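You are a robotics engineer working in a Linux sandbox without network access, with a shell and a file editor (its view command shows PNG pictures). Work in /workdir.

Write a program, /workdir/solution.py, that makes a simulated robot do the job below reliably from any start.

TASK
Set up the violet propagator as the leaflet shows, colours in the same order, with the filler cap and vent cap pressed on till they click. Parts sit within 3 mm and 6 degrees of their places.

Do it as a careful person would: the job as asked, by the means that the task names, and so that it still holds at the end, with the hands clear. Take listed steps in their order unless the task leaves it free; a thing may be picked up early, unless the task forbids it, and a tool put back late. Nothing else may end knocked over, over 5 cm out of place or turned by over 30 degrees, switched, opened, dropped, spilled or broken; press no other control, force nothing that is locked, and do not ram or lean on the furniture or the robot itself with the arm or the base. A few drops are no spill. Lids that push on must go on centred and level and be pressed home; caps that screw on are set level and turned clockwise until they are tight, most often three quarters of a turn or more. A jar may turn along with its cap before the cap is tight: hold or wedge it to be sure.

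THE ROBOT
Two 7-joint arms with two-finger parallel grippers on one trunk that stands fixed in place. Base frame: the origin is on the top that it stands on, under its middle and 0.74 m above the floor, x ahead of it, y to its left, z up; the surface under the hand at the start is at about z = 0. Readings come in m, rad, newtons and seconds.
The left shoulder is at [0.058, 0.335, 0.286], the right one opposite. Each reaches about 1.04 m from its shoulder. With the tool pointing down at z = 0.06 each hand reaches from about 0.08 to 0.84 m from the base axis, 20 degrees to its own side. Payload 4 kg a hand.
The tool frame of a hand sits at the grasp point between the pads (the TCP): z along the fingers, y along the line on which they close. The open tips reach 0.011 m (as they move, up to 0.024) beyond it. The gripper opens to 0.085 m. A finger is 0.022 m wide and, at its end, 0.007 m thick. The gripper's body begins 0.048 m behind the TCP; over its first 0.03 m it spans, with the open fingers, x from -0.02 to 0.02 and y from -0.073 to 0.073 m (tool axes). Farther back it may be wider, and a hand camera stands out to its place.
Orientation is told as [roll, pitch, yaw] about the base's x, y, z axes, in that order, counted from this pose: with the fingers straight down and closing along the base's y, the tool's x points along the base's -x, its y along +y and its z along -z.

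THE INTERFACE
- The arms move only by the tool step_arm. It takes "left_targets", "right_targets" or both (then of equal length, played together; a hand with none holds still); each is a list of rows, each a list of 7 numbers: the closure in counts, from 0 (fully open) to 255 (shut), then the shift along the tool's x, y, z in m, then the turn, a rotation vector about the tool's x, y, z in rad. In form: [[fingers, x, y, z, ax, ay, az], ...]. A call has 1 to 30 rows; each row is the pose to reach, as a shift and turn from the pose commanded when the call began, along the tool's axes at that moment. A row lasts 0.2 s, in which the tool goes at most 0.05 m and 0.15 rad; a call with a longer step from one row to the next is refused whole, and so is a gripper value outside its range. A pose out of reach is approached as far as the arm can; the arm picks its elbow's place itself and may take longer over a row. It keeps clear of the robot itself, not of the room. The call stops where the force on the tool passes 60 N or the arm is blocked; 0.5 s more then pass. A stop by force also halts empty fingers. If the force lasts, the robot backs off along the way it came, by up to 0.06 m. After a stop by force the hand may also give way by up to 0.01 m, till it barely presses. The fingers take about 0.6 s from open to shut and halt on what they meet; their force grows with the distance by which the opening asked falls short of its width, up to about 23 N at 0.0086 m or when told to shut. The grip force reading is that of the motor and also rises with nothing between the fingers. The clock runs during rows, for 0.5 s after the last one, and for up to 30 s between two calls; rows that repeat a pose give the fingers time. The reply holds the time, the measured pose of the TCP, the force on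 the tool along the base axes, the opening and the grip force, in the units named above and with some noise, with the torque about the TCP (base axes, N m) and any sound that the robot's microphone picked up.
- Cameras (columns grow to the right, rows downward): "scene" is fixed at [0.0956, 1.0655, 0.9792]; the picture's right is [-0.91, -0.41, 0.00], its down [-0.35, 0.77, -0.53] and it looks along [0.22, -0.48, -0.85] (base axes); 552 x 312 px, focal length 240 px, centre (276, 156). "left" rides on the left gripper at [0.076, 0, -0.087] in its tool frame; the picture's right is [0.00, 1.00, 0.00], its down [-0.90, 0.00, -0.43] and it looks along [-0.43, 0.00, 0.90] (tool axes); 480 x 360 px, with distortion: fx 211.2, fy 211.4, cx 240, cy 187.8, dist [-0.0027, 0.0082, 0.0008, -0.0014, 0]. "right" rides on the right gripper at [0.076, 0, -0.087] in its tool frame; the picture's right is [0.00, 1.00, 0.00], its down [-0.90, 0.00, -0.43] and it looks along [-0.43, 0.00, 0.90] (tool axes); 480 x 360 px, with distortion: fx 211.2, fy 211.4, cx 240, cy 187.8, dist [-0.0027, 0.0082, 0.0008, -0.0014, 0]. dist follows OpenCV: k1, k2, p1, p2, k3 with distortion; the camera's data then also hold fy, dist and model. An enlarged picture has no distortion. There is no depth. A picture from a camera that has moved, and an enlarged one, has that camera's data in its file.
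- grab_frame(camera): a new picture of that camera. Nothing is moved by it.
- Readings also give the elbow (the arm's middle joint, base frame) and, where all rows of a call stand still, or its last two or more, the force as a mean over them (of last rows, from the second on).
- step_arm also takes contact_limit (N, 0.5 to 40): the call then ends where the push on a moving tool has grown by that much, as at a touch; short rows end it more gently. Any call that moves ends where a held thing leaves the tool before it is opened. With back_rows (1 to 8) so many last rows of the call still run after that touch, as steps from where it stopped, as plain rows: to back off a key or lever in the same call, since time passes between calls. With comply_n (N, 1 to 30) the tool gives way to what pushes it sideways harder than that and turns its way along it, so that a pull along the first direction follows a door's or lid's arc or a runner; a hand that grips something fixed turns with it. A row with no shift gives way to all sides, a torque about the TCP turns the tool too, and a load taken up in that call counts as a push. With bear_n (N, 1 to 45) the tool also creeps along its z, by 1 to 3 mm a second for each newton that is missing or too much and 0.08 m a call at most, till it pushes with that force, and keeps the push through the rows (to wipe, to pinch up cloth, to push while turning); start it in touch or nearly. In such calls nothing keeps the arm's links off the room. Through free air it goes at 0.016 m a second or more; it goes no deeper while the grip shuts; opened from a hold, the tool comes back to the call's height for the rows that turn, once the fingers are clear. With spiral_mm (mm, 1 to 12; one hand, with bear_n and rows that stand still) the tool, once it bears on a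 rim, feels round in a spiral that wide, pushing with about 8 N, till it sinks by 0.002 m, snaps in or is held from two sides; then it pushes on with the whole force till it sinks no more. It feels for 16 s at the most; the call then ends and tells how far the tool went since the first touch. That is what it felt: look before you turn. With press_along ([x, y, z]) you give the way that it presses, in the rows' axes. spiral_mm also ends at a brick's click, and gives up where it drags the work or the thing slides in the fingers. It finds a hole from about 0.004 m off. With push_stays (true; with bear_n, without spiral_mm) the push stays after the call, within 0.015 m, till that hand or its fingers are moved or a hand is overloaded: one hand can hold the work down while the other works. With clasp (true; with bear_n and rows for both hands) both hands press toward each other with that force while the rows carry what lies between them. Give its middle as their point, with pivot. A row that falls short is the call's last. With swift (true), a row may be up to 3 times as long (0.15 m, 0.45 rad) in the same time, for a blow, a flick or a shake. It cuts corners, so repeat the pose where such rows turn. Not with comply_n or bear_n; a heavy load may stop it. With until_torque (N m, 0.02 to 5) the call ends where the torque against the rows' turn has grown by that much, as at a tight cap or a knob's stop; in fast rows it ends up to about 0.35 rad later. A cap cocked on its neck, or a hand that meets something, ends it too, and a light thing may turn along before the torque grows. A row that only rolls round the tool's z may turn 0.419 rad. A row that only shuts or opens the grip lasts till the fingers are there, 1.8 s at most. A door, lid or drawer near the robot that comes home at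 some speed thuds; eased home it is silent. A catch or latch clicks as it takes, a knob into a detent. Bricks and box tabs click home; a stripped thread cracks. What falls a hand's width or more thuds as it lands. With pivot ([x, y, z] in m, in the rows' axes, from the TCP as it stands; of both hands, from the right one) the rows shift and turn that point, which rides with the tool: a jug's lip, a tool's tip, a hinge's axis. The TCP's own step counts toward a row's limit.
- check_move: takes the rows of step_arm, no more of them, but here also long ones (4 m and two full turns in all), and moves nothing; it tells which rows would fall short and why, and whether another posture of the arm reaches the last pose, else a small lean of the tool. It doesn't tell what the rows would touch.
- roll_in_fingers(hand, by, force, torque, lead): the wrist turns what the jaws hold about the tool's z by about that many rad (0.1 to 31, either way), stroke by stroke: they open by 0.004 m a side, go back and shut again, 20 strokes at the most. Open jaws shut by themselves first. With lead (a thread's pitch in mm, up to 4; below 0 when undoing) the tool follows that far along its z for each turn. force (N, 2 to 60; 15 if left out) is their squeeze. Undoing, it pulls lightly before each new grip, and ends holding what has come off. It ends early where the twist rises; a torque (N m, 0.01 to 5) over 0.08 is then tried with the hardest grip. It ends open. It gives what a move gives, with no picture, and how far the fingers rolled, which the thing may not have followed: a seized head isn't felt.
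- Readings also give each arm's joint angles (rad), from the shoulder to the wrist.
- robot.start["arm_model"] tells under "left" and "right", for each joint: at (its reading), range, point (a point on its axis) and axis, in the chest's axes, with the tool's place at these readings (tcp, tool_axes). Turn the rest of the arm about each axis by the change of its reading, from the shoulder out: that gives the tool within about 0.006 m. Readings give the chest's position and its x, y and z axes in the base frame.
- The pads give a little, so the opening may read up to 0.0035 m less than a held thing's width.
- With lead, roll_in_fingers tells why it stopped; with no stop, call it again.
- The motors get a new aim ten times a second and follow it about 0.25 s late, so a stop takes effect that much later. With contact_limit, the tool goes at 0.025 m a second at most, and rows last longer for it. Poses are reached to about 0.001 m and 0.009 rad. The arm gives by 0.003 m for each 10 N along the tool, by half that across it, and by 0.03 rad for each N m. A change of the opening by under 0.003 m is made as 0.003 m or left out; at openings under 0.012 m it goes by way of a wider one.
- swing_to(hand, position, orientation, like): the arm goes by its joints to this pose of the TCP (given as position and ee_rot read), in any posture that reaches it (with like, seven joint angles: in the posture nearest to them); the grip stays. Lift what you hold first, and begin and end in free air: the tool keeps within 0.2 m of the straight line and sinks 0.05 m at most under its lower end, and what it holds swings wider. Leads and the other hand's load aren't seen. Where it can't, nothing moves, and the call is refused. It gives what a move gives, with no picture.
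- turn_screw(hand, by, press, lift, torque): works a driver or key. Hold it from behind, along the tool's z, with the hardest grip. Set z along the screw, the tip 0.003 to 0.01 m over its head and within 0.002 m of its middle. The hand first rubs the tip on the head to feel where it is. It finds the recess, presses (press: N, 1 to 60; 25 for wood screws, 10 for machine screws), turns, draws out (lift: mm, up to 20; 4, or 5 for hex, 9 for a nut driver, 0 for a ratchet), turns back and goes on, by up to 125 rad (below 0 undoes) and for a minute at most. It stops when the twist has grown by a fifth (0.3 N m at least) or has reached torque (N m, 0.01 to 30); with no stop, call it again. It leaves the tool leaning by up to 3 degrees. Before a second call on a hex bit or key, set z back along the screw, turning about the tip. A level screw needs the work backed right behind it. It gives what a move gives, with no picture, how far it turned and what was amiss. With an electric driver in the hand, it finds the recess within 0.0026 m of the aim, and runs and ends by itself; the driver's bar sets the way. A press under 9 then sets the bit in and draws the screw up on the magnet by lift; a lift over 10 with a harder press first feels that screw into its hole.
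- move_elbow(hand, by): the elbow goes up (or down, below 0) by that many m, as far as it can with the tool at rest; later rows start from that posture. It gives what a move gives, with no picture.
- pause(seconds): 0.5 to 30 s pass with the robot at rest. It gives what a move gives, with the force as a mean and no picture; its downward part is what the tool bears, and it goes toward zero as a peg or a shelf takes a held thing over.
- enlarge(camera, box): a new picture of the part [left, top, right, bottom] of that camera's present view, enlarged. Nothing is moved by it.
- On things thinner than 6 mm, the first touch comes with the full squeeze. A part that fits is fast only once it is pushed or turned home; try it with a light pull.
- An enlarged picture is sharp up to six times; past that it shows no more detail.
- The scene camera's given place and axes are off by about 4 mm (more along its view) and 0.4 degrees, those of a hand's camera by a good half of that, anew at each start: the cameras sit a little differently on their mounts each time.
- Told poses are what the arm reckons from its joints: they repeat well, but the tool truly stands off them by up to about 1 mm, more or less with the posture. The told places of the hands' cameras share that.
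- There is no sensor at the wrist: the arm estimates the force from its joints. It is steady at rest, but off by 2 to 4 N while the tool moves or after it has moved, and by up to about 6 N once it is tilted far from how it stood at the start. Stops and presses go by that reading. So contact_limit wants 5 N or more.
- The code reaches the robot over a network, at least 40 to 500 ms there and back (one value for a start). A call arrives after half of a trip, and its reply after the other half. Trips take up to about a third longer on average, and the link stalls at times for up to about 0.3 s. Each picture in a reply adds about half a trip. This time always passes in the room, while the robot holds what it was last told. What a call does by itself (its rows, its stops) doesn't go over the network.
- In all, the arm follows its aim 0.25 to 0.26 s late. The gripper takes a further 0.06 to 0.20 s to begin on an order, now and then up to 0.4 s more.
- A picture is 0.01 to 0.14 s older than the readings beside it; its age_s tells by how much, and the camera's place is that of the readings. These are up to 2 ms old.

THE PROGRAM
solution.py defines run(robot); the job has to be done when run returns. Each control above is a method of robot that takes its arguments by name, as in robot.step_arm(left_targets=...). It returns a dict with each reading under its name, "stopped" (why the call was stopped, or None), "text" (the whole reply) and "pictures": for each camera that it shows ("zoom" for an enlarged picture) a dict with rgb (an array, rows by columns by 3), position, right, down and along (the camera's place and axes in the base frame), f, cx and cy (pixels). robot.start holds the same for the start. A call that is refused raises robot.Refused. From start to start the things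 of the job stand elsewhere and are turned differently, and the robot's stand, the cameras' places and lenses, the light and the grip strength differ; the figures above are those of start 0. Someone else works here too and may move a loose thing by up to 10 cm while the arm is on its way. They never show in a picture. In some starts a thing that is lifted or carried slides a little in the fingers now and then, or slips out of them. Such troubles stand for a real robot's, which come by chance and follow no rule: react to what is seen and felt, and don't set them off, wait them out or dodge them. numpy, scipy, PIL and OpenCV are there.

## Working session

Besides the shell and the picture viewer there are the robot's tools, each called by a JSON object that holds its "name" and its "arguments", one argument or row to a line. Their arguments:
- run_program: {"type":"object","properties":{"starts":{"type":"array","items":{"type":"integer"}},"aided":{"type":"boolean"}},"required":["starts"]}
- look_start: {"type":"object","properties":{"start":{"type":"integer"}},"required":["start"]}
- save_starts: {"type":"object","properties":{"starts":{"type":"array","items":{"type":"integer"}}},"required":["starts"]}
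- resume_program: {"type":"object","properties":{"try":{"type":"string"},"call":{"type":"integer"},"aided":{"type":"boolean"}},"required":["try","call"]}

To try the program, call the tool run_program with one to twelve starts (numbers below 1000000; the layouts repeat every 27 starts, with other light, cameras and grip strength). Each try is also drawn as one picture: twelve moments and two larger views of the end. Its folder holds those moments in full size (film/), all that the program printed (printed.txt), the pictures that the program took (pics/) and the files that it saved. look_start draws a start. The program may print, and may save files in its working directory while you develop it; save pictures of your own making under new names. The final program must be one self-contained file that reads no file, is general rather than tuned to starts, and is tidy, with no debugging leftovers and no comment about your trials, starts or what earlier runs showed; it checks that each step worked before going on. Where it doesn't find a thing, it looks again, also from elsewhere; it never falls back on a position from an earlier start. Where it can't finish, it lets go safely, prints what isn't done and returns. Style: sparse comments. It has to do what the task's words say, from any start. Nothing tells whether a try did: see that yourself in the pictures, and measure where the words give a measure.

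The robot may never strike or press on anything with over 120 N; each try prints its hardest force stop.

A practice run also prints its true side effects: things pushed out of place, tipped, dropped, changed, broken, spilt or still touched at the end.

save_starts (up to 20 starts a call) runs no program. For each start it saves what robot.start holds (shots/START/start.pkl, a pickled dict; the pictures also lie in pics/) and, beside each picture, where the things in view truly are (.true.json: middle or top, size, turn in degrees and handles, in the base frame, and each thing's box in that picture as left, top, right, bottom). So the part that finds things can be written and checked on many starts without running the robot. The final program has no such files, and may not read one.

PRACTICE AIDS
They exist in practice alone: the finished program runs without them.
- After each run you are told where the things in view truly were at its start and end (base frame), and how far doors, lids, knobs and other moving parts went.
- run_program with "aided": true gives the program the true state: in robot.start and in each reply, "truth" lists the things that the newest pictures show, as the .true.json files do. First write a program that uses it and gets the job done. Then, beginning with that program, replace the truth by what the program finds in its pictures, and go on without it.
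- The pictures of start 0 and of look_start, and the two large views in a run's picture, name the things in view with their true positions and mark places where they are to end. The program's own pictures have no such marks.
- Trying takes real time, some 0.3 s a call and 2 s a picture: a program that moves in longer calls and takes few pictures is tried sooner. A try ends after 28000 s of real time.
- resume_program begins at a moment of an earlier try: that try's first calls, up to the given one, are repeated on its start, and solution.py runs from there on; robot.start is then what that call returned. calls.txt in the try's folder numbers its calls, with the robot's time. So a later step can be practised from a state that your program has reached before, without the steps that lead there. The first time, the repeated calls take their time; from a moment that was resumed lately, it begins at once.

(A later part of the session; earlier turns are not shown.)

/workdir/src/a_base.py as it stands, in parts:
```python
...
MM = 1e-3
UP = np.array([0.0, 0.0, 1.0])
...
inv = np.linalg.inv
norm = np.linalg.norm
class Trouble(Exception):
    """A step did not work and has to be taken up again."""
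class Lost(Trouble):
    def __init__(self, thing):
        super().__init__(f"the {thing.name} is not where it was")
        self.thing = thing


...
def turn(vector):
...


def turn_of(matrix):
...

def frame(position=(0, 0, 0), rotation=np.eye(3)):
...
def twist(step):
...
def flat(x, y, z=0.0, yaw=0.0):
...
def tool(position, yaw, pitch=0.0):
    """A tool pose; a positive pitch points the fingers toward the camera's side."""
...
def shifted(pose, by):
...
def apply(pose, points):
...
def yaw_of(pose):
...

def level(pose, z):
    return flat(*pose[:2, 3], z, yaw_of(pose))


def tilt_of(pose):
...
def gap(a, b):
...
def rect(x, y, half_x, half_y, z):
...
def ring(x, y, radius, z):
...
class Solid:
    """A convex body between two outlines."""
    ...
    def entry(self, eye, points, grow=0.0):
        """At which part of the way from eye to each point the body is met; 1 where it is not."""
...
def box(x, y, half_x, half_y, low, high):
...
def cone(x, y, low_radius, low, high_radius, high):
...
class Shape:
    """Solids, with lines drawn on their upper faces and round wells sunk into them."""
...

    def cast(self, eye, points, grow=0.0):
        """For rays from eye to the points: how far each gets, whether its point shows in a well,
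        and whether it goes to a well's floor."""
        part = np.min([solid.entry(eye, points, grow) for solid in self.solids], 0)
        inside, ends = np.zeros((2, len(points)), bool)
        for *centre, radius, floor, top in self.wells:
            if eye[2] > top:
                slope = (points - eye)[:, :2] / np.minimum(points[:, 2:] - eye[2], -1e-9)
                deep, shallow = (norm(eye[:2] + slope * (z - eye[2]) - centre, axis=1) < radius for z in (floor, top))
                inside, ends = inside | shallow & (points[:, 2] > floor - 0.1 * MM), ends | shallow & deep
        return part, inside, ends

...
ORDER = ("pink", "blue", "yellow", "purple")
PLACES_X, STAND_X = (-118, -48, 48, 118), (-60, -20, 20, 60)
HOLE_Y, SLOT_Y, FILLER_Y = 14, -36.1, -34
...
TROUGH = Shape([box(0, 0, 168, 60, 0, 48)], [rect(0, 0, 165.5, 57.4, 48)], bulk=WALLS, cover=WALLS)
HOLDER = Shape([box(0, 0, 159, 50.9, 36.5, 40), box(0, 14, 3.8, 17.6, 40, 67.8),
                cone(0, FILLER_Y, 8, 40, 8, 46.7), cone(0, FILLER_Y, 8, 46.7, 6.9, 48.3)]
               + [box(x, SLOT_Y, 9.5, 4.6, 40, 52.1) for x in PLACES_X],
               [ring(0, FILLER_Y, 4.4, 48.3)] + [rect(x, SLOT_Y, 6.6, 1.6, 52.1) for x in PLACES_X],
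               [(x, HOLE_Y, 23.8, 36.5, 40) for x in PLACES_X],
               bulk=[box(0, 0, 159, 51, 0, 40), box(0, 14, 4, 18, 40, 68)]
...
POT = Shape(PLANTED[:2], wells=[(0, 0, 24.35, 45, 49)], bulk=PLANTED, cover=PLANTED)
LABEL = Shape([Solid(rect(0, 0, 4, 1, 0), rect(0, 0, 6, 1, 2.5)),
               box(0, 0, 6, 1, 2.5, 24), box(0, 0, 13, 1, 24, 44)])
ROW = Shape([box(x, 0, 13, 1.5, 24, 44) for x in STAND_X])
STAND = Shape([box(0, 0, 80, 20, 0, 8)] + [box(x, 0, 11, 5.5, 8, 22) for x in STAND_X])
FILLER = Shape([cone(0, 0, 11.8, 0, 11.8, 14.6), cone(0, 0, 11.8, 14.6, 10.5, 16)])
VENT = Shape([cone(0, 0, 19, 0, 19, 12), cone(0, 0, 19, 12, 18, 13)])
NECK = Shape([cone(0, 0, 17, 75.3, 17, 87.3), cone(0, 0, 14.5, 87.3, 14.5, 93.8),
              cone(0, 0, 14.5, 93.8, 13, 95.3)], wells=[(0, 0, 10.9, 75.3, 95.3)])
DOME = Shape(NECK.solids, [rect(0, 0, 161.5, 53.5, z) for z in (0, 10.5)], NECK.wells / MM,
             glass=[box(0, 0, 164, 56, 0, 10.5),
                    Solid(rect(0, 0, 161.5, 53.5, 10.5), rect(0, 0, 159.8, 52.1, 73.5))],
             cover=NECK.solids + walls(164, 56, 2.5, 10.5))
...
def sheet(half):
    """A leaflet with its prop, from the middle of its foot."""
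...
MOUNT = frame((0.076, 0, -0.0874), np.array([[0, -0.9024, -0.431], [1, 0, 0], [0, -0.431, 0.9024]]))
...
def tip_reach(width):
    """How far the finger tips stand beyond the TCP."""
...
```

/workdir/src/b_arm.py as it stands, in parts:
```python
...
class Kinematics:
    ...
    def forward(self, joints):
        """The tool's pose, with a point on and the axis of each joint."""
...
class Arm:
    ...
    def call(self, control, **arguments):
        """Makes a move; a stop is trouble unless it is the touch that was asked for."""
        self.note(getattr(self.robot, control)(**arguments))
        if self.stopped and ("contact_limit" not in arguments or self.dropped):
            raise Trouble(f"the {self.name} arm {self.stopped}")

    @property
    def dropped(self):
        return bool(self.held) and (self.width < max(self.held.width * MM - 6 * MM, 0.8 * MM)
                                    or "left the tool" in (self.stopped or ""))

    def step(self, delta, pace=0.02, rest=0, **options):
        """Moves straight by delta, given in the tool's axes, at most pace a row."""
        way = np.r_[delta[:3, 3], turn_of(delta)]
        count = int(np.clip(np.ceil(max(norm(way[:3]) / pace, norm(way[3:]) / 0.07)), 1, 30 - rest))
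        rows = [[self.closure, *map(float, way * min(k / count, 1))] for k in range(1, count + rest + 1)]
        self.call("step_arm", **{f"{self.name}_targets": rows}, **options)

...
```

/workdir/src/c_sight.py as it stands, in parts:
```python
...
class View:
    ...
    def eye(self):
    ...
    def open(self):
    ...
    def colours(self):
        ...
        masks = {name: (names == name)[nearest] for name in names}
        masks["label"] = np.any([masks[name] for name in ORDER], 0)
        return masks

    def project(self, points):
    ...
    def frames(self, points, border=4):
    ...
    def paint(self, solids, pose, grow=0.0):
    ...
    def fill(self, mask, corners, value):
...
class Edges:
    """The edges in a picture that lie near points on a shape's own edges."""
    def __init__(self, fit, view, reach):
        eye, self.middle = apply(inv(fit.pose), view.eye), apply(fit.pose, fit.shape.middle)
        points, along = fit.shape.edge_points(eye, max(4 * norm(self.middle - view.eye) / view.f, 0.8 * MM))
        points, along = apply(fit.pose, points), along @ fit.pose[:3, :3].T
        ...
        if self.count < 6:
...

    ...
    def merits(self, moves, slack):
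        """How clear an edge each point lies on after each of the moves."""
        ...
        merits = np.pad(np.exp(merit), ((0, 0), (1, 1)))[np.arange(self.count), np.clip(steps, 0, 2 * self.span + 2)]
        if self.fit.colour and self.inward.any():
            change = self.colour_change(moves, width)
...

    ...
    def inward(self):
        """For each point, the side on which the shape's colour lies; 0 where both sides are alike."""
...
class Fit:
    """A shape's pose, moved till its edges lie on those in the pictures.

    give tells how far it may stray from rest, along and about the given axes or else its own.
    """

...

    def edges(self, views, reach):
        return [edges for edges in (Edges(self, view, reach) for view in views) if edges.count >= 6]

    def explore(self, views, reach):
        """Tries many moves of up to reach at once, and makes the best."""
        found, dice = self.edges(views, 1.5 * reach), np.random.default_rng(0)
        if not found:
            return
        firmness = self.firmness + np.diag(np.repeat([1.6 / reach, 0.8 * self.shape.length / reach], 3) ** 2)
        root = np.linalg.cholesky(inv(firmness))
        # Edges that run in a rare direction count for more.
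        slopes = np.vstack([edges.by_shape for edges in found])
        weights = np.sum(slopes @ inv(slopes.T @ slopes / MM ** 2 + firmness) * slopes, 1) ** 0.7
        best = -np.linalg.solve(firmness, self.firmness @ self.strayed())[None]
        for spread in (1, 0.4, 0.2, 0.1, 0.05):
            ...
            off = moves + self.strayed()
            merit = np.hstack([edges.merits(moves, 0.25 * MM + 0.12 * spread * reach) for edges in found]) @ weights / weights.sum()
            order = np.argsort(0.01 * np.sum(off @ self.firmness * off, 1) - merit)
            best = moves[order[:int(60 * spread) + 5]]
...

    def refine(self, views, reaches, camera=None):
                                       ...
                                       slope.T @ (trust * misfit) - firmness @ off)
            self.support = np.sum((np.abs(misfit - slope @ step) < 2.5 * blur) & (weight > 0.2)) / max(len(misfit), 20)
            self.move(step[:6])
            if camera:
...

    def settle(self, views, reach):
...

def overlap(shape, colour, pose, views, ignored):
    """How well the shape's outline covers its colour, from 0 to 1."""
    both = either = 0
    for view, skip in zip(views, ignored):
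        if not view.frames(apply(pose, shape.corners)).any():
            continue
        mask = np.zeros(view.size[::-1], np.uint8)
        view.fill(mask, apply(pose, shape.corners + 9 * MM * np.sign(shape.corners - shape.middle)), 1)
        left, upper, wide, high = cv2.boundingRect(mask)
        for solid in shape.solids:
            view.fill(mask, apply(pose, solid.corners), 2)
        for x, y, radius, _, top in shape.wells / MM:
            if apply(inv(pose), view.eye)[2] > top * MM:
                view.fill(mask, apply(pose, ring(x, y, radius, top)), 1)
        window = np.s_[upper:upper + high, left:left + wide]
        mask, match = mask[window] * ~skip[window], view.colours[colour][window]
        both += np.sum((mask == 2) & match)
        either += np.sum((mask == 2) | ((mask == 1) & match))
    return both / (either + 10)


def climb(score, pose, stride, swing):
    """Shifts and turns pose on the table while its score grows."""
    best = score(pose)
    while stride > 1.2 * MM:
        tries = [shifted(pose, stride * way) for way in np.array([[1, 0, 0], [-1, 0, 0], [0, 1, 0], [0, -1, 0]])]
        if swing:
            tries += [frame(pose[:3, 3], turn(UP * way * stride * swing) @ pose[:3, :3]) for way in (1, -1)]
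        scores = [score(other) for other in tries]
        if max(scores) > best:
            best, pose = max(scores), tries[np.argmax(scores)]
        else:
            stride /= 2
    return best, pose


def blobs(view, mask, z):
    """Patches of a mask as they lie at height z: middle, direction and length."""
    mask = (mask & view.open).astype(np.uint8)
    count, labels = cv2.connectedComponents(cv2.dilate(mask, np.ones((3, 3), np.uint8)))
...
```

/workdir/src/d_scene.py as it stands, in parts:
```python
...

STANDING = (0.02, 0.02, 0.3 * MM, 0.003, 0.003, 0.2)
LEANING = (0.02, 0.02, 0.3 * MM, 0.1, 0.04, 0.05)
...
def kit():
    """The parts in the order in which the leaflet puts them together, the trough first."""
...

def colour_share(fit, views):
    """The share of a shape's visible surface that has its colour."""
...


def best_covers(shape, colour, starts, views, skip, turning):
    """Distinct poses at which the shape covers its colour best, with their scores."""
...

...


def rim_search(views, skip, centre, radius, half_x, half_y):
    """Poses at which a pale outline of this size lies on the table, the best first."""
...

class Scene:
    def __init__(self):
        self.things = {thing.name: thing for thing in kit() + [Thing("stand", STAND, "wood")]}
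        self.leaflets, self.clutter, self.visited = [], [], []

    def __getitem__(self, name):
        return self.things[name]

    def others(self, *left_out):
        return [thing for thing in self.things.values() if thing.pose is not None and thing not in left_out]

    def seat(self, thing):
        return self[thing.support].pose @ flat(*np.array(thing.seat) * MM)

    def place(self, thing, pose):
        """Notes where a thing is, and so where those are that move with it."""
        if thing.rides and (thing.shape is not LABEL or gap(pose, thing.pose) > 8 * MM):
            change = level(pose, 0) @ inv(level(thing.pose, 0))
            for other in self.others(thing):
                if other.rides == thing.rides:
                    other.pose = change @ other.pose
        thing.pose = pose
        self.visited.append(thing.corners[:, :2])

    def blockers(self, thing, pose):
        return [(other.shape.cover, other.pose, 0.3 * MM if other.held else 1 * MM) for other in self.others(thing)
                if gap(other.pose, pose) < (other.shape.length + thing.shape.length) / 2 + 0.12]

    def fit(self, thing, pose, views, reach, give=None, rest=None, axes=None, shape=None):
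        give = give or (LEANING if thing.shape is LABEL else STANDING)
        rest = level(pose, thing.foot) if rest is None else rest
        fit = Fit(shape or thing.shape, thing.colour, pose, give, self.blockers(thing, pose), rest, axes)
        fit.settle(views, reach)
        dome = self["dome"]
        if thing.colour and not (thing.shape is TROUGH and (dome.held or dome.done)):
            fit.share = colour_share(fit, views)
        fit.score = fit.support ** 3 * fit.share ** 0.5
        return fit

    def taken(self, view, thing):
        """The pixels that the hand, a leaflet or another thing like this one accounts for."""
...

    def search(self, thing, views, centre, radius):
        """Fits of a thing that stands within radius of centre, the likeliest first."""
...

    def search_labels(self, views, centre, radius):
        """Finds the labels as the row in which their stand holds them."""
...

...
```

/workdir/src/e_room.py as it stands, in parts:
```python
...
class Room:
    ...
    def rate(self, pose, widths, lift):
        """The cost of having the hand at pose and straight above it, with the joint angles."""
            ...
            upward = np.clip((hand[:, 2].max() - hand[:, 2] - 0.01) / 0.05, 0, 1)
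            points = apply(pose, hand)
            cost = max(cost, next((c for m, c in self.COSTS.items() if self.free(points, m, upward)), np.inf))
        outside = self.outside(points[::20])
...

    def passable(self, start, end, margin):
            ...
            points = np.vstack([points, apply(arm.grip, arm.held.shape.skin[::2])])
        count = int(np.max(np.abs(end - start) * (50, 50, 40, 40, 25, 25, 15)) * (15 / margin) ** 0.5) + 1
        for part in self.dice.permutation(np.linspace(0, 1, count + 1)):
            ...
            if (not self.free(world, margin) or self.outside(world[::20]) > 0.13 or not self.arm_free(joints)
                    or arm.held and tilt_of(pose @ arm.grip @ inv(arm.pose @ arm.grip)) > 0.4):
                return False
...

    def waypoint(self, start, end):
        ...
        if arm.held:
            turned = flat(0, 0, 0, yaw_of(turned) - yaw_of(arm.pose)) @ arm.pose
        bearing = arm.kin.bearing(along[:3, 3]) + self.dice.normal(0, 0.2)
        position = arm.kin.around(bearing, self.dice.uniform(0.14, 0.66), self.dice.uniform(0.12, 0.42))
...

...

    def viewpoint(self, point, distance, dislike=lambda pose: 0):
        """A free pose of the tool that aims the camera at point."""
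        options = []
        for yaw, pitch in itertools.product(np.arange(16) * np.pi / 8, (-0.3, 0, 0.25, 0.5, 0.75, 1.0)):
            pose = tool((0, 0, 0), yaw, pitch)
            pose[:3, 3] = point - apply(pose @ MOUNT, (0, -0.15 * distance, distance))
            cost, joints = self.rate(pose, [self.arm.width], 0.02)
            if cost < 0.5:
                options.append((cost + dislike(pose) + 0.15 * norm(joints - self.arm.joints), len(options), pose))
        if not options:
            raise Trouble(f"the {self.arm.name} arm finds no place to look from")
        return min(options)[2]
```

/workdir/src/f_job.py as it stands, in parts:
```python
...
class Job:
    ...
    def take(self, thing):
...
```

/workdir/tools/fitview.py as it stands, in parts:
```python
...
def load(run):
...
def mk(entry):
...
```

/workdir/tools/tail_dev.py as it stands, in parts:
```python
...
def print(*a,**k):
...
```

```bash
cd /workdir/tools; cat > /tmp/tr.py <<'P'
import sys,re; sys.path.insert(0,'/workdir/tools')
from fitview import *
def mitred(hx,hy,t,high):
    o,i=rect(0,0,hx,hy,0),rect(0,0,hx-t,hy-t,0)
    return [Solid(q,q+UP*high*MM) for q in (np.array([o[k-1],o[k],i[k],i[k-1]]) for k in range(4))]
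T2=Shape(mitred(168,60,2.5,48)+mitred(165.5,57.5,5.5,40))
T3=Shape(mitred(168,60,2.5,48)+mitred(165.5,57.5,5.5,40)+[box(0,0,160,52,0,4)])
rng=np.random.default_rng(0)
for r in sys.argv[1:]:
    L=load(r); log=open(glob.glob(f'/workdir/runs/{r}*/log.txt')[0]).read()
    ks=[int(k) for k in re.findall(r'fit#(\d+) trough',log)]
    V,f=mk(L[ks[0]]); ref=f.pose
    lines=log.splitlines()
    dome=[int(m[1]) for i,l in enumerate(lines) if (m:=re.search(r'fit#(\d+) trough',l)) and 'GRIP dome' in lines[i-1]]
    hold=[int(m[1]) for i,l in enumerate(lines) if (m:=re.search(r'fit#(\d+) trough',l)) and 'GRIP holder' in lines[i-1]]
    for k in hold[:2]+dome[:1]:
        V,f=mk(L[k]); out=[]
        for name,sh,col in (('old',TROUGH,None),('ledge',T2,None),('floor',T3,None)):
            res=[]
            for j in range(3):
                rr=np.random.default_rng(j); p=level(ref,0)@flat(*(rr.uniform(-3,3,2)*MM*(j>0)),0,rr.uniform(-.01,.01)*(j>0))
                g=Fit(sh,col,p,STANDING,f.blockers); g.settle(V,5*MM); d=inv(ref)@g.pose
                res.append('%.1f,%.1f/%.2f'%(d[0,3]/MM,d[1,3]/MM,g.support))
            out.append(name+' '+' '.join(res))
        print(r[-3:],k,'D' if k in dome else 'H',len(V),' | '.join(out))
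P
(python3 /tmp/tr.py 021_start115 021_start116 021_start118 > /tmp/a.txt & python3 /tmp/tr.py 021_start119 021_start121 017_start5 017_start4 > /tmp/b.txt; wait); cat /tmp/a.txt /tmp/b.txt
```

```text
115 8 H 4 old -0.2,1.2/0.87 -0.2,1.1/0.87 -0.2,1.2/0.87 | ledge -0.2,1.1/0.80 -0.2,1.1/0.80 -0.2,1.1/0.80 | floor -0.2,1.1/0.81 -0.2,1.1/0.81 -0.2,1.1/0.81
115 13 H 4 old 0.1,1.0/0.95 0.1,1.0/0.95 0.1,1.0/0.95 | ledge 0.0,0.7/0.83 0.0,0.7/0.83 0.1,0.6/0.82 | floor 0.0,0.7/0.85 0.0,0.7/0.84 0.0,0.7/0.84
115 273 D 4 old -0.4,3.5/0.73 -0.4,3.5/0.72 -0.4,3.5/0.72 | ledge -0.5,3.6/0.56 -0.5,3.6/0.56 -0.5,3.6/0.56 | floor -0.5,3.6/0.56 -0.5,3.6/0.56 -0.5,3.6/0.56
116 8 H 4 old 0.0,-0.4/0.90 0.0,-0.4/0.90 0.0,-0.4/0.90 | ledge 0.0,-0.4/0.90 0.0,-0.4/0.90 0.0,-0.4/0.90 | floor 0.0,-0.4/0.90 0.0,-0.4/0.90 0.0,-0.4/0.90
116 12 H 2 old -0.5,-0.4/0.92 -0.5,-0.4/0.92 -0.5,-0.4/0.93 | ledge -0.2,-0.4/0.88 -0.2,-0.4/0.88 -0.2,-0.4/0.88 | floor -0.2,-0.4/0.88 -3.1,-0.4/0.87 -0.2,-0.4/0.88
118 15 H 4 old 0.7,-1.5/0.91 0.7,-1.5/0.91 0.7,-1.5/0.91 | ledge 1.6,-1.6/0.82 1.6,-1.6/0.82 0.7,-1.5/0.83 | floor 1.6,-1.6/0.83 1.7,-1.6/0.83 0.2,-1.6/0.83
118 19 H 2 old 0.5,-1.6/0.93 0.5,-1.6/0.93 0.5,-1.6/0.93 | ledge 0.5,-1.6/0.83 0.5,-1.6/0.83 0.5,-1.6/0.83 | floor 0.6,-1.6/0.83 1.3,-1.7/0.80 0.6,-1.6/0.83
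119 15 H 4 old 0.3,0.4/0.92 0.3,0.4/0.93 0.3,0.4/0.93 | ledge 0.0,0.2/0.85 0.0,0.2/0.85 0.0,0.2/0.85 | floor 0.1,0.2/0.86 0.1,0.2/0.86 0.1,0.2/0.86
119 21 H 2 old 0.1,-0.2/0.86 -0.0,0.0/0.84 0.0,0.0/0.83 | ledge -0.1,-0.4/0.72 -0.1,-0.4/0.72 -0.1,-0.4/0.72 | floor -0.0,-0.4/0.72 -0.0,-0.4/0.71 -0.0,-0.4/0.72
121 8 H 4 old 0.1,-0.2/0.97 0.1,-0.2/0.97 0.1,-0.2/0.97 | ledge 0.1,-0.4/0.96 0.1,-0.4/0.96 0.1,-0.4/0.96 | floor 0.1,-0.4/0.95 0.1,-0.4/0.95 0.1,-0.4/0.95
121 12 H 2 old 0.3,-0.7/0.93 0.3,-0.7/0.93 0.3,-0.7/0.93 | ledge 0.3,-0.7/0.87 0.3,-0.7/0.86 0.3,-0.7/0.87 | floor 0.3,-0.7/0.87 0.3,-0.7/0.86 0.3,-0.7/0.87
121 298 D 4 old -9.4,-1.4/0.72 -7.0,-1.4/0.72 -9.4,-1.4/0.72 | ledge -2.7,-1.5/0.58 -9.1,-1.6/0.60 -9.1,-1.6/0.60 | floor -2.7,-1.5/0.58 -8.2,-1.5/0.61 -8.2,-1.5/0.61
```

```bash
cd /workdir; grep -E "fit#(1|29[0-9]|30[0-3]) |LEFT.*(dome)|GRIP dome" runs/021_start121/log.txt | sed -E 's/ +/ /g' | cut -d' ' -f2,4- | cut -c1-130; cd tools; python3 fitview.py 021_start121 298
```

```text
41 fit#1 trough sup 0.77 col 0.88 at [450.5,325.2,0.1] 89.7 chg [-0.7,-0.1,0.9][-0.2,0.1,0.3] 
448 fit#290 holder sup 0.54 col 1.00 at [450.9,306.8,4.1] 88.5 chg [0.,1.3,-0.3][0.,0.,0.] seat [0.,1.3,0.1][0.1,-0.,0.]
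448 fit#291 filler cap sup 0.99 col 0.96 at [486.7,306.,44.4] 88.7 chg [0.2,-1.8,0.3][0.5,-0.4,0.2] seat [0.2,-1.8,0.3][0.5,-0.4,0
454 fit#292 dome sup 0.85 col 1.00 at [468.2,795.1,0.5] 168.8 chg [-1.8,-1.9,0.1][-0.3,0.4,0.2] 
457 fit#293 dome sup 0.80 col 1.00 at [467.9,794.7,0.2] 167.8 chg [0.2,0.4,-0.3][0.3,-0.1,-1.] 
460 fit#294 dome sup 0.68 col 1.00 at [467.,794.5,35.8] 169.0 chg [0.,0.8,0.5][-0.1,-0.,1.2] 
460 fit#295 dome sup 0.69 col 1.00 at [467.,794.5,35.8] 169.0 chg [0.,0.8,0.5][-0.1,-0.,1.2] 
460 GRIP dome [0.9,-0.,-0.5] [-0.,-0.1,-1.2]
468 fit#296 dome sup 0.75 col 1.00 at [448.7,306.7,109.9] -91.5 chg [0.1,-0.5,-0.2][-0.1,0.,-0.1] seat [-0.2,1.9,69.9][0.3,0.4,-17
468 fit#297 dome sup 0.75 col 1.00 at [448.7,306.7,109.9] -91.5 chg [0.1,-0.5,-0.2][-0.1,0.,-0.1] seat [-0.2,1.9,69.9][0.3,0.4,-17
468 GRIP dome [-0.3,0.1,0.2] [0.,-0.1,0.1]
468 fit#298 trough sup 0.87 col 1.00 at [451.7,308.6,-0.1] 88.4 chg [1.8,-0.8,-0.1][0.1,-0.1,-0.] 
468 fit#299 trough sup 0.94 col 1.00 at [451.7,308.7,-0.] 88.5 chg [0.1,-0.,0.1][0.1,0.1,0.] 
471 LEFT 1.1 of 12.9 dome
475 fit#300 dome sup 0.77 col 1.00 at [451.4,308.7,40.3] -91.4 chg [-0.,-0.3,0.4][-0.2,-0.1,0.1] seat [0.,0.3,0.4][-0.2,0.3,-179.9
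480 fit#301 vent cap sup 0.91 col 0.92 at [320.6,339.4,0.4] 118.1 chg [-1.3,1.3,1.2][-0.1,0.1,-0.4] 
483 fit#302 vent cap sup 0.97 col 0.87 at [320.7,339.3,0.5] 119.4 chg [-0.1,-0.,0.1][0.,0.,1.3] 
486 fit#303 vent cap sup 0.94 col 0.88 at [320.4,340.3,36.5] 119.2 chg [0.,-0.1,0.4][0.1,0.3,-0.2] 
```

View /workdir/v/f.png

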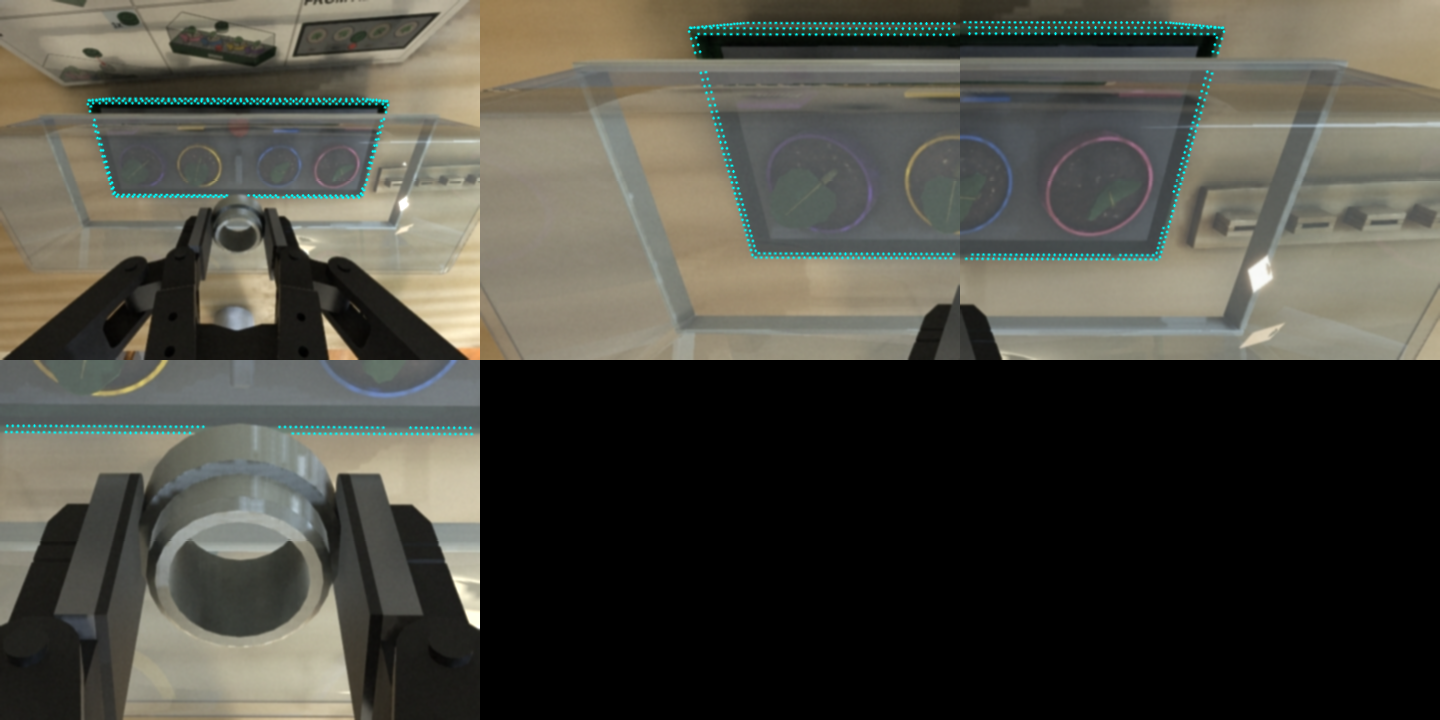

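```bash
cd /workdir; rm -rf /tmp/src_021; cp -r src /tmp/src_021; python3 - <<'P'
import re
p='src/c_sight.py'; s=open(p).read()
s=s.replace('''    def edges(self, views, reach):
        return [edges for edges in (Edges(self, view, reach) for view in views) if edges.count >= 6]
''','''    def edges(self, views, reach):
        return [edges for edges in (Edges(self, view, reach) for view in views) if edges.count >= 6]

    def weights(self, slopes):
        """Edges that run in a rare direction count for more."""
        weights = np.sum(slopes @ inv(slopes.T @ slopes / MM ** 2 + self.firmness) * slopes, 1) ** 0.7
        return weights / weights.sum()
''')
s=s.replace('''        # Edges that run in a rare direction count for more.
        slopes = np.vstack([edges.by_shape for edges in found])
        weights = np.sum(slopes @ inv(slopes.T @ slopes / MM ** 2 + firmness) * slopes, 1) ** 0.7
''','''        weights = self.weights(np.vstack([edges.by_shape for edges in found]))
''')
s=s.replace('''            merit = np.hstack([edges.merits(moves, 0.25 * MM + 0.12 * spread * reach) for edges in found]) @ weights / weights.sum()
''','''            merit = np.hstack([edges.merits(moves, 0.25 * MM + 0.12 * spread * reach) for edges in found]) @ weights
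''')
s=s.replace('''            self.support = np.sum((np.abs(misfit - slope @ step) < 2.5 * blur) & (weight > 0.2)) / max(len(misfit), 20)
''','''            met = (np.abs(misfit - slope @ step) < 2.5 * blur) & (weight > 0.2)
            self.support = met @ self.weights(slope[:, :6]) * min(len(met) / 20, 1)
''')
s=s.replace("if self.fit.colour and self.inward.any():","if self.fit.colour and self.fit.shape not in (TROUGH, STAND) and self.inward.any():")
open(p,'w').write(s)
p='src/a_base.py'; s=open(p).read()
s=s.replace('''STAND = Shape([box(0, 0, 80, 20, 0, 8)] + [box(x, 0, 11, 5.5, 8, 22) for x in STAND_X])
FILLER = Shape([cone(0, 0, 11.8, 0, 11.8, 14.6), cone(0, 0, 11.8, 14.6, 10.5, 16)])
VENT = Shape([cone(0, 0, 19, 0, 19, 12), cone(0, 0, 19, 12, 18, 13)])
''','''STAND = Shape([box(0, 0, 80, 20, 0, 8)] + [box(x, 0, 11, 5.5, 8, 22) for x in STAND_X],
              [rect(x, 0, 7, 1.8, 22) for x in STAND_X])
FILLER = Shape([cone(0, 0, 11.8, 0, 11.8, 14.6), cone(0, 0, 11.8, 14.6, 10.5, 16)], [ring(0, 0, 8.4, 0)])
VENT = Shape([cone(0, 0, 19, 0, 19, 12), cone(0, 0, 19, 12, 18, 13)], [ring(0, 0, 14.9, 0)])
''')
open(p,'w').write(s)
P
cat > tools/t_margin.py <<'P'
"""t_margin.py KIND RUN..: score of follow-fits at the right pose vs started 12/30 mm off"""
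import sys,re
from fitview import *
kind=sys.argv[1]; K={t.name:t for t in kit()}
for r in sys.argv[2:]:
    L=load(r); log=open(glob.glob(f'/workdir/runs/{r}*/log.txt')[0]).read()
    ks=[(int(k),n) for k,n in re.findall(r'fit#(\d+) (.*?) sup',log) if kind in n and L[int(k)][9]==5*MM and len(L[int(k)][1])>1]
    out=[]
    for k,n in ks[::max(1,len(ks)//5)][:6]:
        V,f=mk(L[k]); f.colour=K[n].colour; p0=f.start; res=[]
        for off in (None,(12,0),(-30,0),(0,14)):
            f.pose=f.rest=level(p0,f.rest[2,3]) if off is None else good@flat(*np.array(off)*MM)
            f.settle(V,5*MM); sh=colour_share(f,V) if f.colour else 1
            if off is None: good=f.pose
            res.append('%.2f'%(f.support**3*sh**.5) if off is None or gap(good,f.pose)>2*MM else 'ok')
        out.append('%d:'%k+'/'.join(res))
    print(r[-3:],*out,flush=True)
P
cd tools; (for k in trough holder dome; do echo $k; python3 t_margin.py $k 021_start115 021_start116 021_start118 021_start121 017_start5 2>&1; done > /tmp/a.txt & for k in pot cap; do echo $k;  python3 t_margin.py $k 021_start115 021_start116 021_start117 021_start119 021_start121 2>&1; done > /tmp/b.txt; wait); cat /tmp/a.txt /tmp/b.txt
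```

```text
trough
115 8:0.64/0.31/0.24/0.12 31:0.36/0.22/0.15/0.75 58:0.77/0.38/0.20/0.28 91:0.74/0.35/0.21/0.24 124:0.66/0.30/0.19/0.27 277:0.01/0.00/0.00/0.00
116 8:0.71/0.43/0.50/0.00
118 15:0.66/0.38/0.31/0.32
121 8:0.87/0.50/0.59/0.18 298:0.23/0.09/0.06/0.00 307:0.06/ok/0.00/0.00
rt5
holder
115 2:0.52/ok/0.01/ok 166:0.73/ok/0.03/0.05 192:0.70/ok/0.05/0.04 218:0.70/0.15/0.03/0.09 247:0.54/0.13/0.07/0.07
116 2:0.63/ok/0.02/0.01 20:0.63/ok/0.02/0.03 33:0.58/0.11/0.04/0.01 50:0.60/ok/0.05/0.01 68:0.63/0.16/0.05/0.05 81:0.56/0.22/0.03/0.04
118 2:0.60/ok/0.02/ok 9:0.47/ok/0.02/0.19 27:0.52/ok/0.04/0.14 40:0.51/ok/0.05/0.11
121 2:0.67/ok/0.03/ok 82:0.61/ok/0.05/0.06 127:0.60/ok/0.06/0.06 178:0.66/0.19/0.08/0.03 232:0.69/ok/0.08/0.02
rt5 2:0.64/ok/0.02/ok 20:0.64/0.13/0.06/0.02 38:0.87/ok/0.11/ok 54:0.69/0.09/0.04/0.16 70:0.77/0.31/0.05/0.28
dome
115 267:0.48/0.13/0.04/0.03
116
118
121 292:0.59/0.10/0.05/0.06
rt5 84:0.52/0.12/0.07/0.04 110:0.25/0.21/0.04/0.04 145:0.11/0.11/0.09/0.01 154:0.09/0.11/0.07/0.00
pot
115 141:0.30/ok/0.00/ok 160:0.47/ok/0.00/0.01 173:0.46/ok/0.00/ok 186:0.40/ok/0.00/ok
116 14:0.37/ok/0.00/ok 27:0.47/ok/0.00/ok 40:0.28/ok/0.00/0.00 57:0.00/0.00/0.00/0.00 60:0.29/ok/0.00/0.00
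117 23:0.26/ok/0.00/ok 42:0.21/ok/0.00/ok 57:0.47/ok/0.00/0.01 64:0.66/ok/0.00/ok 77:0.29/ok/0.00/ok
119 110:0.40/ok/0.00/ok 123:0.49/ok/0.00/ok 136:0.44/ok/0.00/ok 149:0.33/ok/0.00/ok
121 14:0.34/ok/0.00/ok 27:0.46/ok/0.00/0.00 40:0.43/ok/0.00/0.00 53:0.46/ok/0.00/0.01
cap
115 254:0.81/ok/0.00/ok 288:0.79/ok/0.00/0.00
116
117
119
121 279:0.75/ok/0.00/ok 301:0.73/ok/0.00/0.00
```

```bash
cd /workdir; python3 - <<'P'
def sub(s,a,b,n=1):
    assert s.count(a)>=1,a
    assert n is None or s.count(a)==n,(a,s.count(a))
    return s.replace(a,b)
def between(s,a,b,new):
    i=s.index(a); j=s.index(b,i) if b else len(s)
    return s[:i]+new+s[j:]

# ---- base
p='src/a_base.py'; s=open(p).read()
s=sub(s,'''        super().__init__(f"the {thing.name} is not where it was")
        self.thing = thing
''','''        super().__init__(f"the {thing.name} is not where it was")
        thing.lost = True
''')
s=sub(s,'''def level(pose, z):
    return flat(*pose[:2, 3], z, yaw_of(pose))
''','''def level(pose):
    return flat(*pose[:2, 3], 0, yaw_of(pose))


def slid(stance, pose):
    """The stance, shifted and turned on the table to lie as near to pose as it can."""
    return level(pose @ inv(stance)) @ stance
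''')
s=sub(s,'''    def cast(self, eye, points, grow=0.0):''','''    def laid(self, about):
        """Its pose on the table when it is turned over by a rotation vector."""
        rotation = turn(about)
        return frame(-np.r_[(rotation @ self.middle)[:2], (self.corners @ rotation[2]).min()], rotation)

    def cast(self, eye, points, grow=0.0):''')
open(p,'w').write(s)

# ---- arm
p='src/b_arm.py'; s=open(p).read()
s=sub(s,'''(self.width < max(self.held.width * MM - 6 * MM, 0.8 * MM)
                                    or "left the tool" in (self.stopped or ""))''','''(not self.held.hold.fits(self.width) or "left the tool" in (self.stopped or ""))''')
s=sub(s,'''        if self.stopped and ("contact_limit" not in arguments or self.dropped):
            raise Trouble(f"the {self.name} arm {self.stopped}")
''','''        if self.dropped:
            raise Lost(self.let_go())
        if self.stopped and "contact_limit" not in arguments:
            raise Trouble(f"the {self.name} arm {self.stopped}")
''')
s=sub(s,'''    def step(self, delta''','''    def let_go(self):
        thing, self.held = self.held, None
        thing.pose, thing.held = self.pose @ self.grip, False
        return thing

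    def step(self, delta''')
open(p,'w').write(s)

# ---- sight
p='src/c_sight.py'; s=open(p).read()
s=sub(s,'''        masks["label"] = np.any([masks[name] for name in ORDER], 0)
''','''        masks["label"] = np.any([masks[name] for name in ORDER], 0)
        masks["soil"] = masks["green"] | masks["grey"]
''')
s=sub(s,"apply(fit.pose, fit.shape.middle)\n        points, along","apply(fit.pose, fit.pivot)\n        points, along")
s=between(s,'''    give tells how far''','''    def edges(self, views, reach)''','''    give tells how far its pivot may stray from rest, along and about the axes of a level frame.
    """

    def __init__(self, shape, colour, pose, give, blockers, rest, axes=None, pivot=None):
        self.shape, self.colour, self.pose, self.blockers, self.rest = shape, colour, pose, blockers, rest
        self.pivot = shape.middle if pivot is None else pivot
        axes = np.kron(np.eye(2), level(rest if axes is None else axes)[:3, :3])
        self.firmness = axes / np.array(give, float) ** 2 @ axes.T
        self.support, self.share, self.score = 0.0, 1.0, 0.0

    def strayed(self):
        return np.r_[apply(self.pose, self.pivot) - apply(self.rest, self.pivot), turn_of(self.pose @ inv(self.rest))]

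    def move(self, step):
        pivot = frame(apply(self.pose, self.pivot))
        self.pose = pivot @ twist(step) @ inv(pivot) @ self.pose

''')
s=between(s,'def overlap(','def blobs(','''def overlap(shape, colour, pose, views, ignored):
    """How well the shape's outline covers its colour, from 0 to 1."""
    both = either = soil = wells = 0
    for view, skip in zip(views, ignored):
        if not view.frames(apply(pose, shape.corners)).any():
            continue
        mask = np.zeros(view.size[::-1], np.uint8)
        view.fill(mask, apply(pose, shape.corners + 9 * MM * np.sign(shape.corners - shape.middle)), 1)
        left, upper, wide, high = cv2.boundingRect(mask)
        for solid in shape.solids:
            view.fill(mask, apply(pose, solid.corners), 2)
        for x, y, radius, _, top in shape.wells / MM:
            if apply(inv(pose), view.eye)[2] > top * MM:
                view.fill(mask, apply(pose, ring(x, y, radius, top)), 3)
        window = np.s_[upper:upper + high, left:left + wide]
        mask, match = mask[window] * ~skip[window], view.colours[colour][window]
        both += np.sum((mask == 2) & match)
        either += np.sum((mask == 2) | ((mask > 0) & match))
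        soil += np.sum((mask == 3) & view.colours["soil"][window])
        wells += np.sum(mask == 3)
    return both / (either + 10) * (0.1 + 0.9 * (soil + 10) / (wells + 10) if shape is POT else 1)


def climb(score, pose, stride, swing, ways):
    """Shifts pose along the ways, and turns it on the table, while its score grows."""
    best = score(pose)
    while stride > 1.2 * MM:
        tries = [shifted(pose, stride * way) for way in np.vstack([ways, -ways])]
        if swing:
            tries += [frame(pose[:3, 3], turn(UP * way * stride * swing) @ pose[:3, :3]) for way in (1, -1)]
        scores = [score(other) for other in tries]
        if max(scores) > best:
            best, pose = max(scores), tries[np.argmax(scores)]
        else:
            stride /= 2
    return best, pose


''')
open(p,'w').write(s)

# ---- scene
p='src/d_scene.py'; s=open(p).read()
s=between(s,'STANDING = ','def colour_share(','''# How far a fitted pose may stray: along x, y and z, then about them.
STANDING = (20 * MM, 20 * MM, 0.3 * MM, 0.003, 0.003, 0.2)
TUMBLED = (20 * MM, 20 * MM, 10 * MM, 0.3, 0.3, 0.3)
SLOTTED = (0.7 * MM, 2 * MM, 0.3 * MM, 0.1, 0.02, 0.03)
SEATED = (2 * MM, 2 * MM, 2 * MM, 0.05, 0.05, 0.05)
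KNOWN = (1 * MM, 1 * MM, 0.3 * MM, 0.001, 0.001, 0.001)
GRIPPED = (1 * MM, 0.3 * MM, 1 * MM, 0.007, 0.027, 0.013)
PINCHED = (0.4 * MM, 0.2 * MM, 0.5 * MM, 0.004, 0.006, 0.004)
HINGED = (0.4 * MM, 0.3 * MM, 0.4 * MM, 0.01, 0.05, 0.01)

QUARTER = np.pi / 2
ROUND, HALF_TURN = np.arange(24) * np.pi / 12, (0, np.pi)
SIDEWAYS, OVER = (0, QUARTER, 0), (0, np.pi, 0)


@dataclass
class Hold:
    """A way to take a part. Sizes are in mm."""

    pinch: tuple               # the deepest place for the finger tips
    width: float               # between the fingers
    yaws: tuple = (0,)         # turns of the hand
    side: tuple = (0, 0, 0)    # the turn from the part's top to the side that the hand comes from
    give: tuple = GRIPPED

    @property
    def point(self):
        return np.array(self.pinch) * MM

    def fits(self, opening):
        return max(self.width - 5.5, 0.8) < opening / MM < self.width + 2.5

    def grasp(self, yaw, pitch):
        """The tool's pose on the part; a leaning finger has its lowest corner near the pinch."""
        pose = tool((0, 0, 0), 0, pitch)
        tips = 10 * MM * np.array([np.sign(pitch) * (np.cos(2 * pitch) - np.cos(pitch)), 0, abs(np.sin(pitch))])
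        pose = shifted(pose, tips - pose[:3, 2] * tip_reach(self.width * MM))
        return frame(self.point, turn(self.side) @ turn(UP * yaw)) @ pose


@dataclass(eq=False)
class Thing:
    """A thing of the kit. Sizes are in mm, in its own frame, or in its support's for seat."""

    name: str
    shape: Shape
    colour: str = None
    alike: tuple = (0,)        # turns that make no difference to it
    holds: tuple = ()
    falls: tuple = ()          # turns after which it lies still on the table
    support: str = None
    seat: tuple = None
    entry: float = 0.0         # the height over its seat at which it is about to touch
    clear: float = 0.0         # the height over its seat at which it passes over the rest
    play: tuple = (1, 1)       # how far off it may come down, along x and y
    home: float = 8.0          # it is in, if it first bears no higher over its seat
    blind: bool = False        # it hides its seat when it is close to it
    clicks: bool = False

    def __post_init__(self):
        self.upright = flat(0, 0, 8 * MM * (self.shape is LABEL))
        self.stances = [self.upright] + [self.shape.laid(about) for about in self.falls]
        self.stance = self.upright
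        self.pose = self.hold = self.rides = None
        self.held = self.done = self.lost = False

    @property
    def middle(self):
        return apply(self.pose, self.shape.middle)

    @property
    def corners(self):
        return apply(self.pose, self.shape.corners)

    @property
    def slotted(self):
        return self.shape is LABEL and tilt_of(self.stance) < 0.3

    @property
    def handle(self):
        """Points round the piece of it that the fingers take."""
        pinch, near = self.holds[0].point, NECK.corners if self.shape is DOME else self.shape.corners
        return apply(self.pose, pinch + 1.2 * (near - pinch).clip(-0.06, 0.06))

    @property
    def overhead(self):
        """How far the hand has to rise from it to be clear."""
        return self.corners[:, 2].max() - apply(self.pose, self.hold.point)[2] + 0.022

    def nearest(self, pose):
        """Of the poses that are alike to this one, that which is turned most like its own."""
        return max((pose @ flat(0, 0, 0, angle) for angle in self.alike),
                   key=lambda other: other[:3, 0] @ self.pose[:3, 0])


def kit():
    """The parts in the order in which the leaflet puts them together, the trough first."""
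    things = [Thing("trough", TROUGH, "green", HALF_TURN),
              Thing("holder", HOLDER, "grey", holds=[Hold((0, 14, 45), 7.6, (QUARTER, -QUARTER))],
                    support="trough", seat=(0, 0, 4), entry=47, clear=70, home=5)]
    things += [Thing(f"{colour} pot", POT, colour, ROUND, [Hold((0, 0, 37), 52)], [(0, 1.34, 0)],
                     support="holder", seat=(x, HOLE_Y, 6.7), entry=36, clear=55, play=(1.5, 1.5))
               for colour, x in zip(ORDER, PLACES_X)]
    by_faces, by_edges = Hold((0, 0, 27), 2, give=PINCHED), Hold((0, 2, 34), 26, (QUARTER, -QUARTER), (QUARTER, 0, 0), HINGED)
    things += [Thing(f"{colour} label", LABEL, colour, HALF_TURN, [by_faces, by_edges], [(QUARTER, 0, 0)],
                     support="holder", seat=(x, SLOT_Y, 40), entry=15, clear=35, play=(1, 0.3))
               for colour, x in zip(ORDER, PLACES_X)]
    return things + [
        Thing("filler cap", FILLER, "red", ROUND, [Hold((0, 0, 7), 23.6), Hold((0, 0, 11), 23.6, side=OVER)], [SIDEWAYS, OVER],
              support="holder", seat=(0, FILLER_Y, 40), entry=10, clear=35, play=(0.5, 0.5), home=5, clicks=True),
        Thing("dome", DOME, None, HALF_TURN, [Hold((0, 0, 78), 34, ROUND[:12])],
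              support="trough", seat=(0, 0, 40), entry=9, clear=70, play=(0.5, 0.5), home=3.5, blind=True),
        Thing("vent cap", VENT, "green", ROUND, [Hold((0, 0, 3), 38), Hold((0, 0, 10), 38, side=OVER)], [SIDEWAYS, OVER],
              support="dome", seat=(0, 0, 87.3), entry=10, clear=62, play=(0.5, 0.5), home=4.5, blind=True, clicks=True)]


''')
s=between(s,'def best_covers(','def rim_search(','''def best_covers(shape, colour, starts, views, skip, turning, rising=False):
    """Distinct poses at which the shape covers its colour best, with their scores."""
    def score(pose):
        return overlap(shape, colour, pose, views, skip)

    swing, kept = 3 / shape.length * turning, []
    found = [climb(score, pose, min(shape.length / 5, 0.03), swing, np.eye(3)[:2 + rising])
             for pose in sorted(starts, key=score, reverse=True)[:8 + 4 * turning]]
    for value, pose in sorted(found, key=lambda entry: -entry[0]):
        if all(gap(pose, other) > 0.01 or turning and norm(turn_of(pose @ inv(other))) > 0.45 for _, other in kept):
            kept.append((value, pose))
    return kept[:3]


''')
s=between(s,'class Scene:','    def search_labels(','''class Scene:
    def __init__(self):
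        self.things = {thing.name: thing for thing in kit() + [Thing("stand", STAND)]}
        self.leaflets, self.clutter, self.visited, self.places = [], [], [], []

    def __getitem__(self, name):
        return self.things[name]

    def others(self, *left_out):
        return [thing for thing in self.things.values() if thing.pose is not None and thing not in left_out]

    def riders(self, thing):
        return [other for other in self.others(thing) if thing.rides and other.rides == thing.rides]

    def seat(self, thing):
        return self[thing.support].pose @ flat(*np.array(thing.seat) * MM)

    def place(self, thing, pose):
        """Notes where a thing is, and so where those are that move with it."""
        for other in self.riders(thing):
            other.pose = level(pose @ inv(thing.pose)) @ other.pose
        thing.pose, thing.lost = pose, False
        self.visited.append(thing.corners[:, :2])

    def blockers(self, thing, pose):
        """What may hide a thing, if it is at pose."""
        riders = self.riders(thing)
        poses = {other: level(pose @ inv(thing.pose)) @ other.pose if other in riders else other.pose
                 for other in self.others(thing)}
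        return [(other.shape.cover, at, 0.3 * MM if other.held else 1 * MM) for other, at in poses.items()
                if gap(at, pose) < (other.shape.length + thing.shape.length) / 2 + 0.12]

    def fit(self, thing, pose, views, reach, give=STANDING, rest=None, shape=None, **options):
        rest = slid(thing.stance, pose) if rest is None else rest
        fit = Fit(shape or thing.shape, thing.colour, pose, give, self.blockers(thing, pose), rest, **options)
        fit.settle(views, reach)
        dome = self["dome"]
        if thing.colour and not (thing.shape is TROUGH and (dome.held or dome.done)):
            fit.share = colour_share(fit, views)
        fit.score = fit.support ** 3 * fit.share ** 0.5
        return fit

    def taken(self, view, thing):
        """The pixels that the hand, a leaflet or another thing like this one accounts for."""
        mask = ~view.open
        for pose, half in self.leaflets:
            mask |= view.paint([sheet(half)], pose)
        for other in self.others(thing, *self.riders(thing)):
            if thing.colour in (other.colour, None) or other.shape is POT and thing.colour in ("green", "grey"):
                mask |= view.paint(other.shape.cover + other.shape.solids, other.pose, 3 * MM)
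        return mask

    @staticmethod
    def guesses(thing, stance, views, skip, centre, radius):
        """Poses in a stance that put the thing on a patch of its colour."""
        shape, guesses = thing.shape, []
        heights = apply(stance, shape.corners)[:, 2]
        for view, hidden in zip(views, skip):
            own, light = view.colours[thing.colour] & ~hidden, (view.tint - view.camera.table).mean(2)
            patches = [own & (light < limit) for limit in ((9, -0.15, -0.5) if thing.colour == "grey" else (9,))]
            patches += [view.colours["green"] & ~hidden] * (shape is POT)
            for middle, yaw, length in itertools.chain(*(
                    blobs(view, patch, heights.min() + 0.75 * np.ptp(heights)) for patch in patches)):
                pose = flat(*middle, 0, yaw) @ frame((0, 0, stance[2, 3]), stance[:3, :3])
                pose[:2, 3] += middle - apply(pose, shape.middle)[:2]
                if (0.25 < length / shape.length < 2.4 and norm(middle - centre[:2]) < radius + shape.length / 2
                        and all(gap(pose, other) > 8 * MM for other in guesses)):
                    guesses.append(pose)
        turns = ROUND[::4] if abs(stance[2, 2]) < 0.9 else {HOLDER: HALF_TURN, LABEL: ROUND[:12:4]}.get(shape, (0,))
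        return [frame(middle) @ flat(0, 0, 0, angle) @ frame(-middle) @ pose
                for pose in guesses for middle in [apply(pose, shape.middle)] for angle in turns]

    def search(self, thing, views, centre, radius, tumbled=False):
        """Fits of a thing within radius of centre, the likeliest first.

        If it may have tumbled, it is also tried lying down and resting on other things.
        """
        shape, skip, fits = thing.shape, [self.taken(view, thing) for view in views], []
        for stance in thing.stances if tumbled else [slid(thing.stance, np.eye(4)) if thing.done else thing.upright]:
            if shape is DOME:
                found = rim_search(views, skip, centre, radius + 0.18, 162 * MM, 54 * MM)[:1]
            else:
                starts = [pose for floor in ((0, 0.04, 0.11) if tumbled else (0,))
                          for pose in self.guesses(thing, shifted(stance, UP * floor), views, skip, centre, radius)]
                turning = thing.alike is not ROUND or abs(stance[2, 2]) < 0.9
                found = best_covers(shape, thing.colour, starts, views, skip, turning, tumbled)
            for score, pose in found:
                free = tumbled and self.fit(thing, pose, views, 8 * MM, TUMBLED, pose)
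                pose = slid(stance, free.pose if tumbled else pose)
                fit = self.fit(thing, pose, views, 6 * MM, rest=pose)
                if tumbled and free.score > 1.3 * fit.score:
                    fit, free.rest = free, free.pose
                fit.score *= score
                fits.append(fit)
        return sorted(fits, key=lambda fit: -fit.score)

''')
open(p,'w').write(s)

# ---- room
p='src/e_room.py'; s=open(p).read()
s=sub(s,'''            points = apply(pose, hand)
''','''            points = apply(pose, hand) + UP * 2 * MM
''')
s=sub(s,'''        count = int(np.max(''','''        tilt = max(tilt_of(arm.kin.forward(joints)[0] @ arm.grip) for joints in (start, end)) if arm.held else 0
        count = int(np.max(''')
s=sub(s,"tilt_of(pose @ arm.grip @ inv(arm.pose @ arm.grip)) > 0.4","tilt_of(pose @ arm.grip) > tilt + 0.4")
s=sub(s,'''            turned = flat(0, 0, 0, yaw_of(turned) - yaw_of(arm.pose)) @ arm.pose
''','''            like = arm.kin.forward((start, end)[self.dice.integers(2)])[0]
            turned = flat(0, 0, 0, yaw_of(turned) - yaw_of(like)) @ like
''')
s=between(s,'    def viewpoint(',None,'''    def viewpoint(self, point, distance, dislike=lambda pose: 0):
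        """A free pose of the tool that aims the camera at point, past what the hand holds."""
        arm, options = self.arm, []
        leans = [arm.pose] if arm.held else [tool((0, 0, 0), 0, pitch) for pitch in (-0.3, 0, 0.25, 0.5, 0.75, 1.0)]
        aim = distance * np.array([0, -0.4 if arm.held else -0.15, 1])
        for yaw, lean in itertools.product(np.arange(16) * np.pi / 8, leans):
            pose = frame(rotation=turn(UP * yaw) @ lean[:3, :3])
            pose[:3, 3] = point - apply(pose @ MOUNT, aim)
            cost, joints = self.rate(pose, [arm.width], 0.02)
            if cost < 1 and self.passable(joints, joints, 15):
                options.append((3 * cost + dislike(pose) + 0.15 * norm(joints - arm.joints), len(options), pose))
        if not options:
            raise Trouble(f"the {arm.name} arm finds no place to look from")
        return min(options)[2]
''')
open(p,'w').write(s)
P
```

```text
(no output)
```

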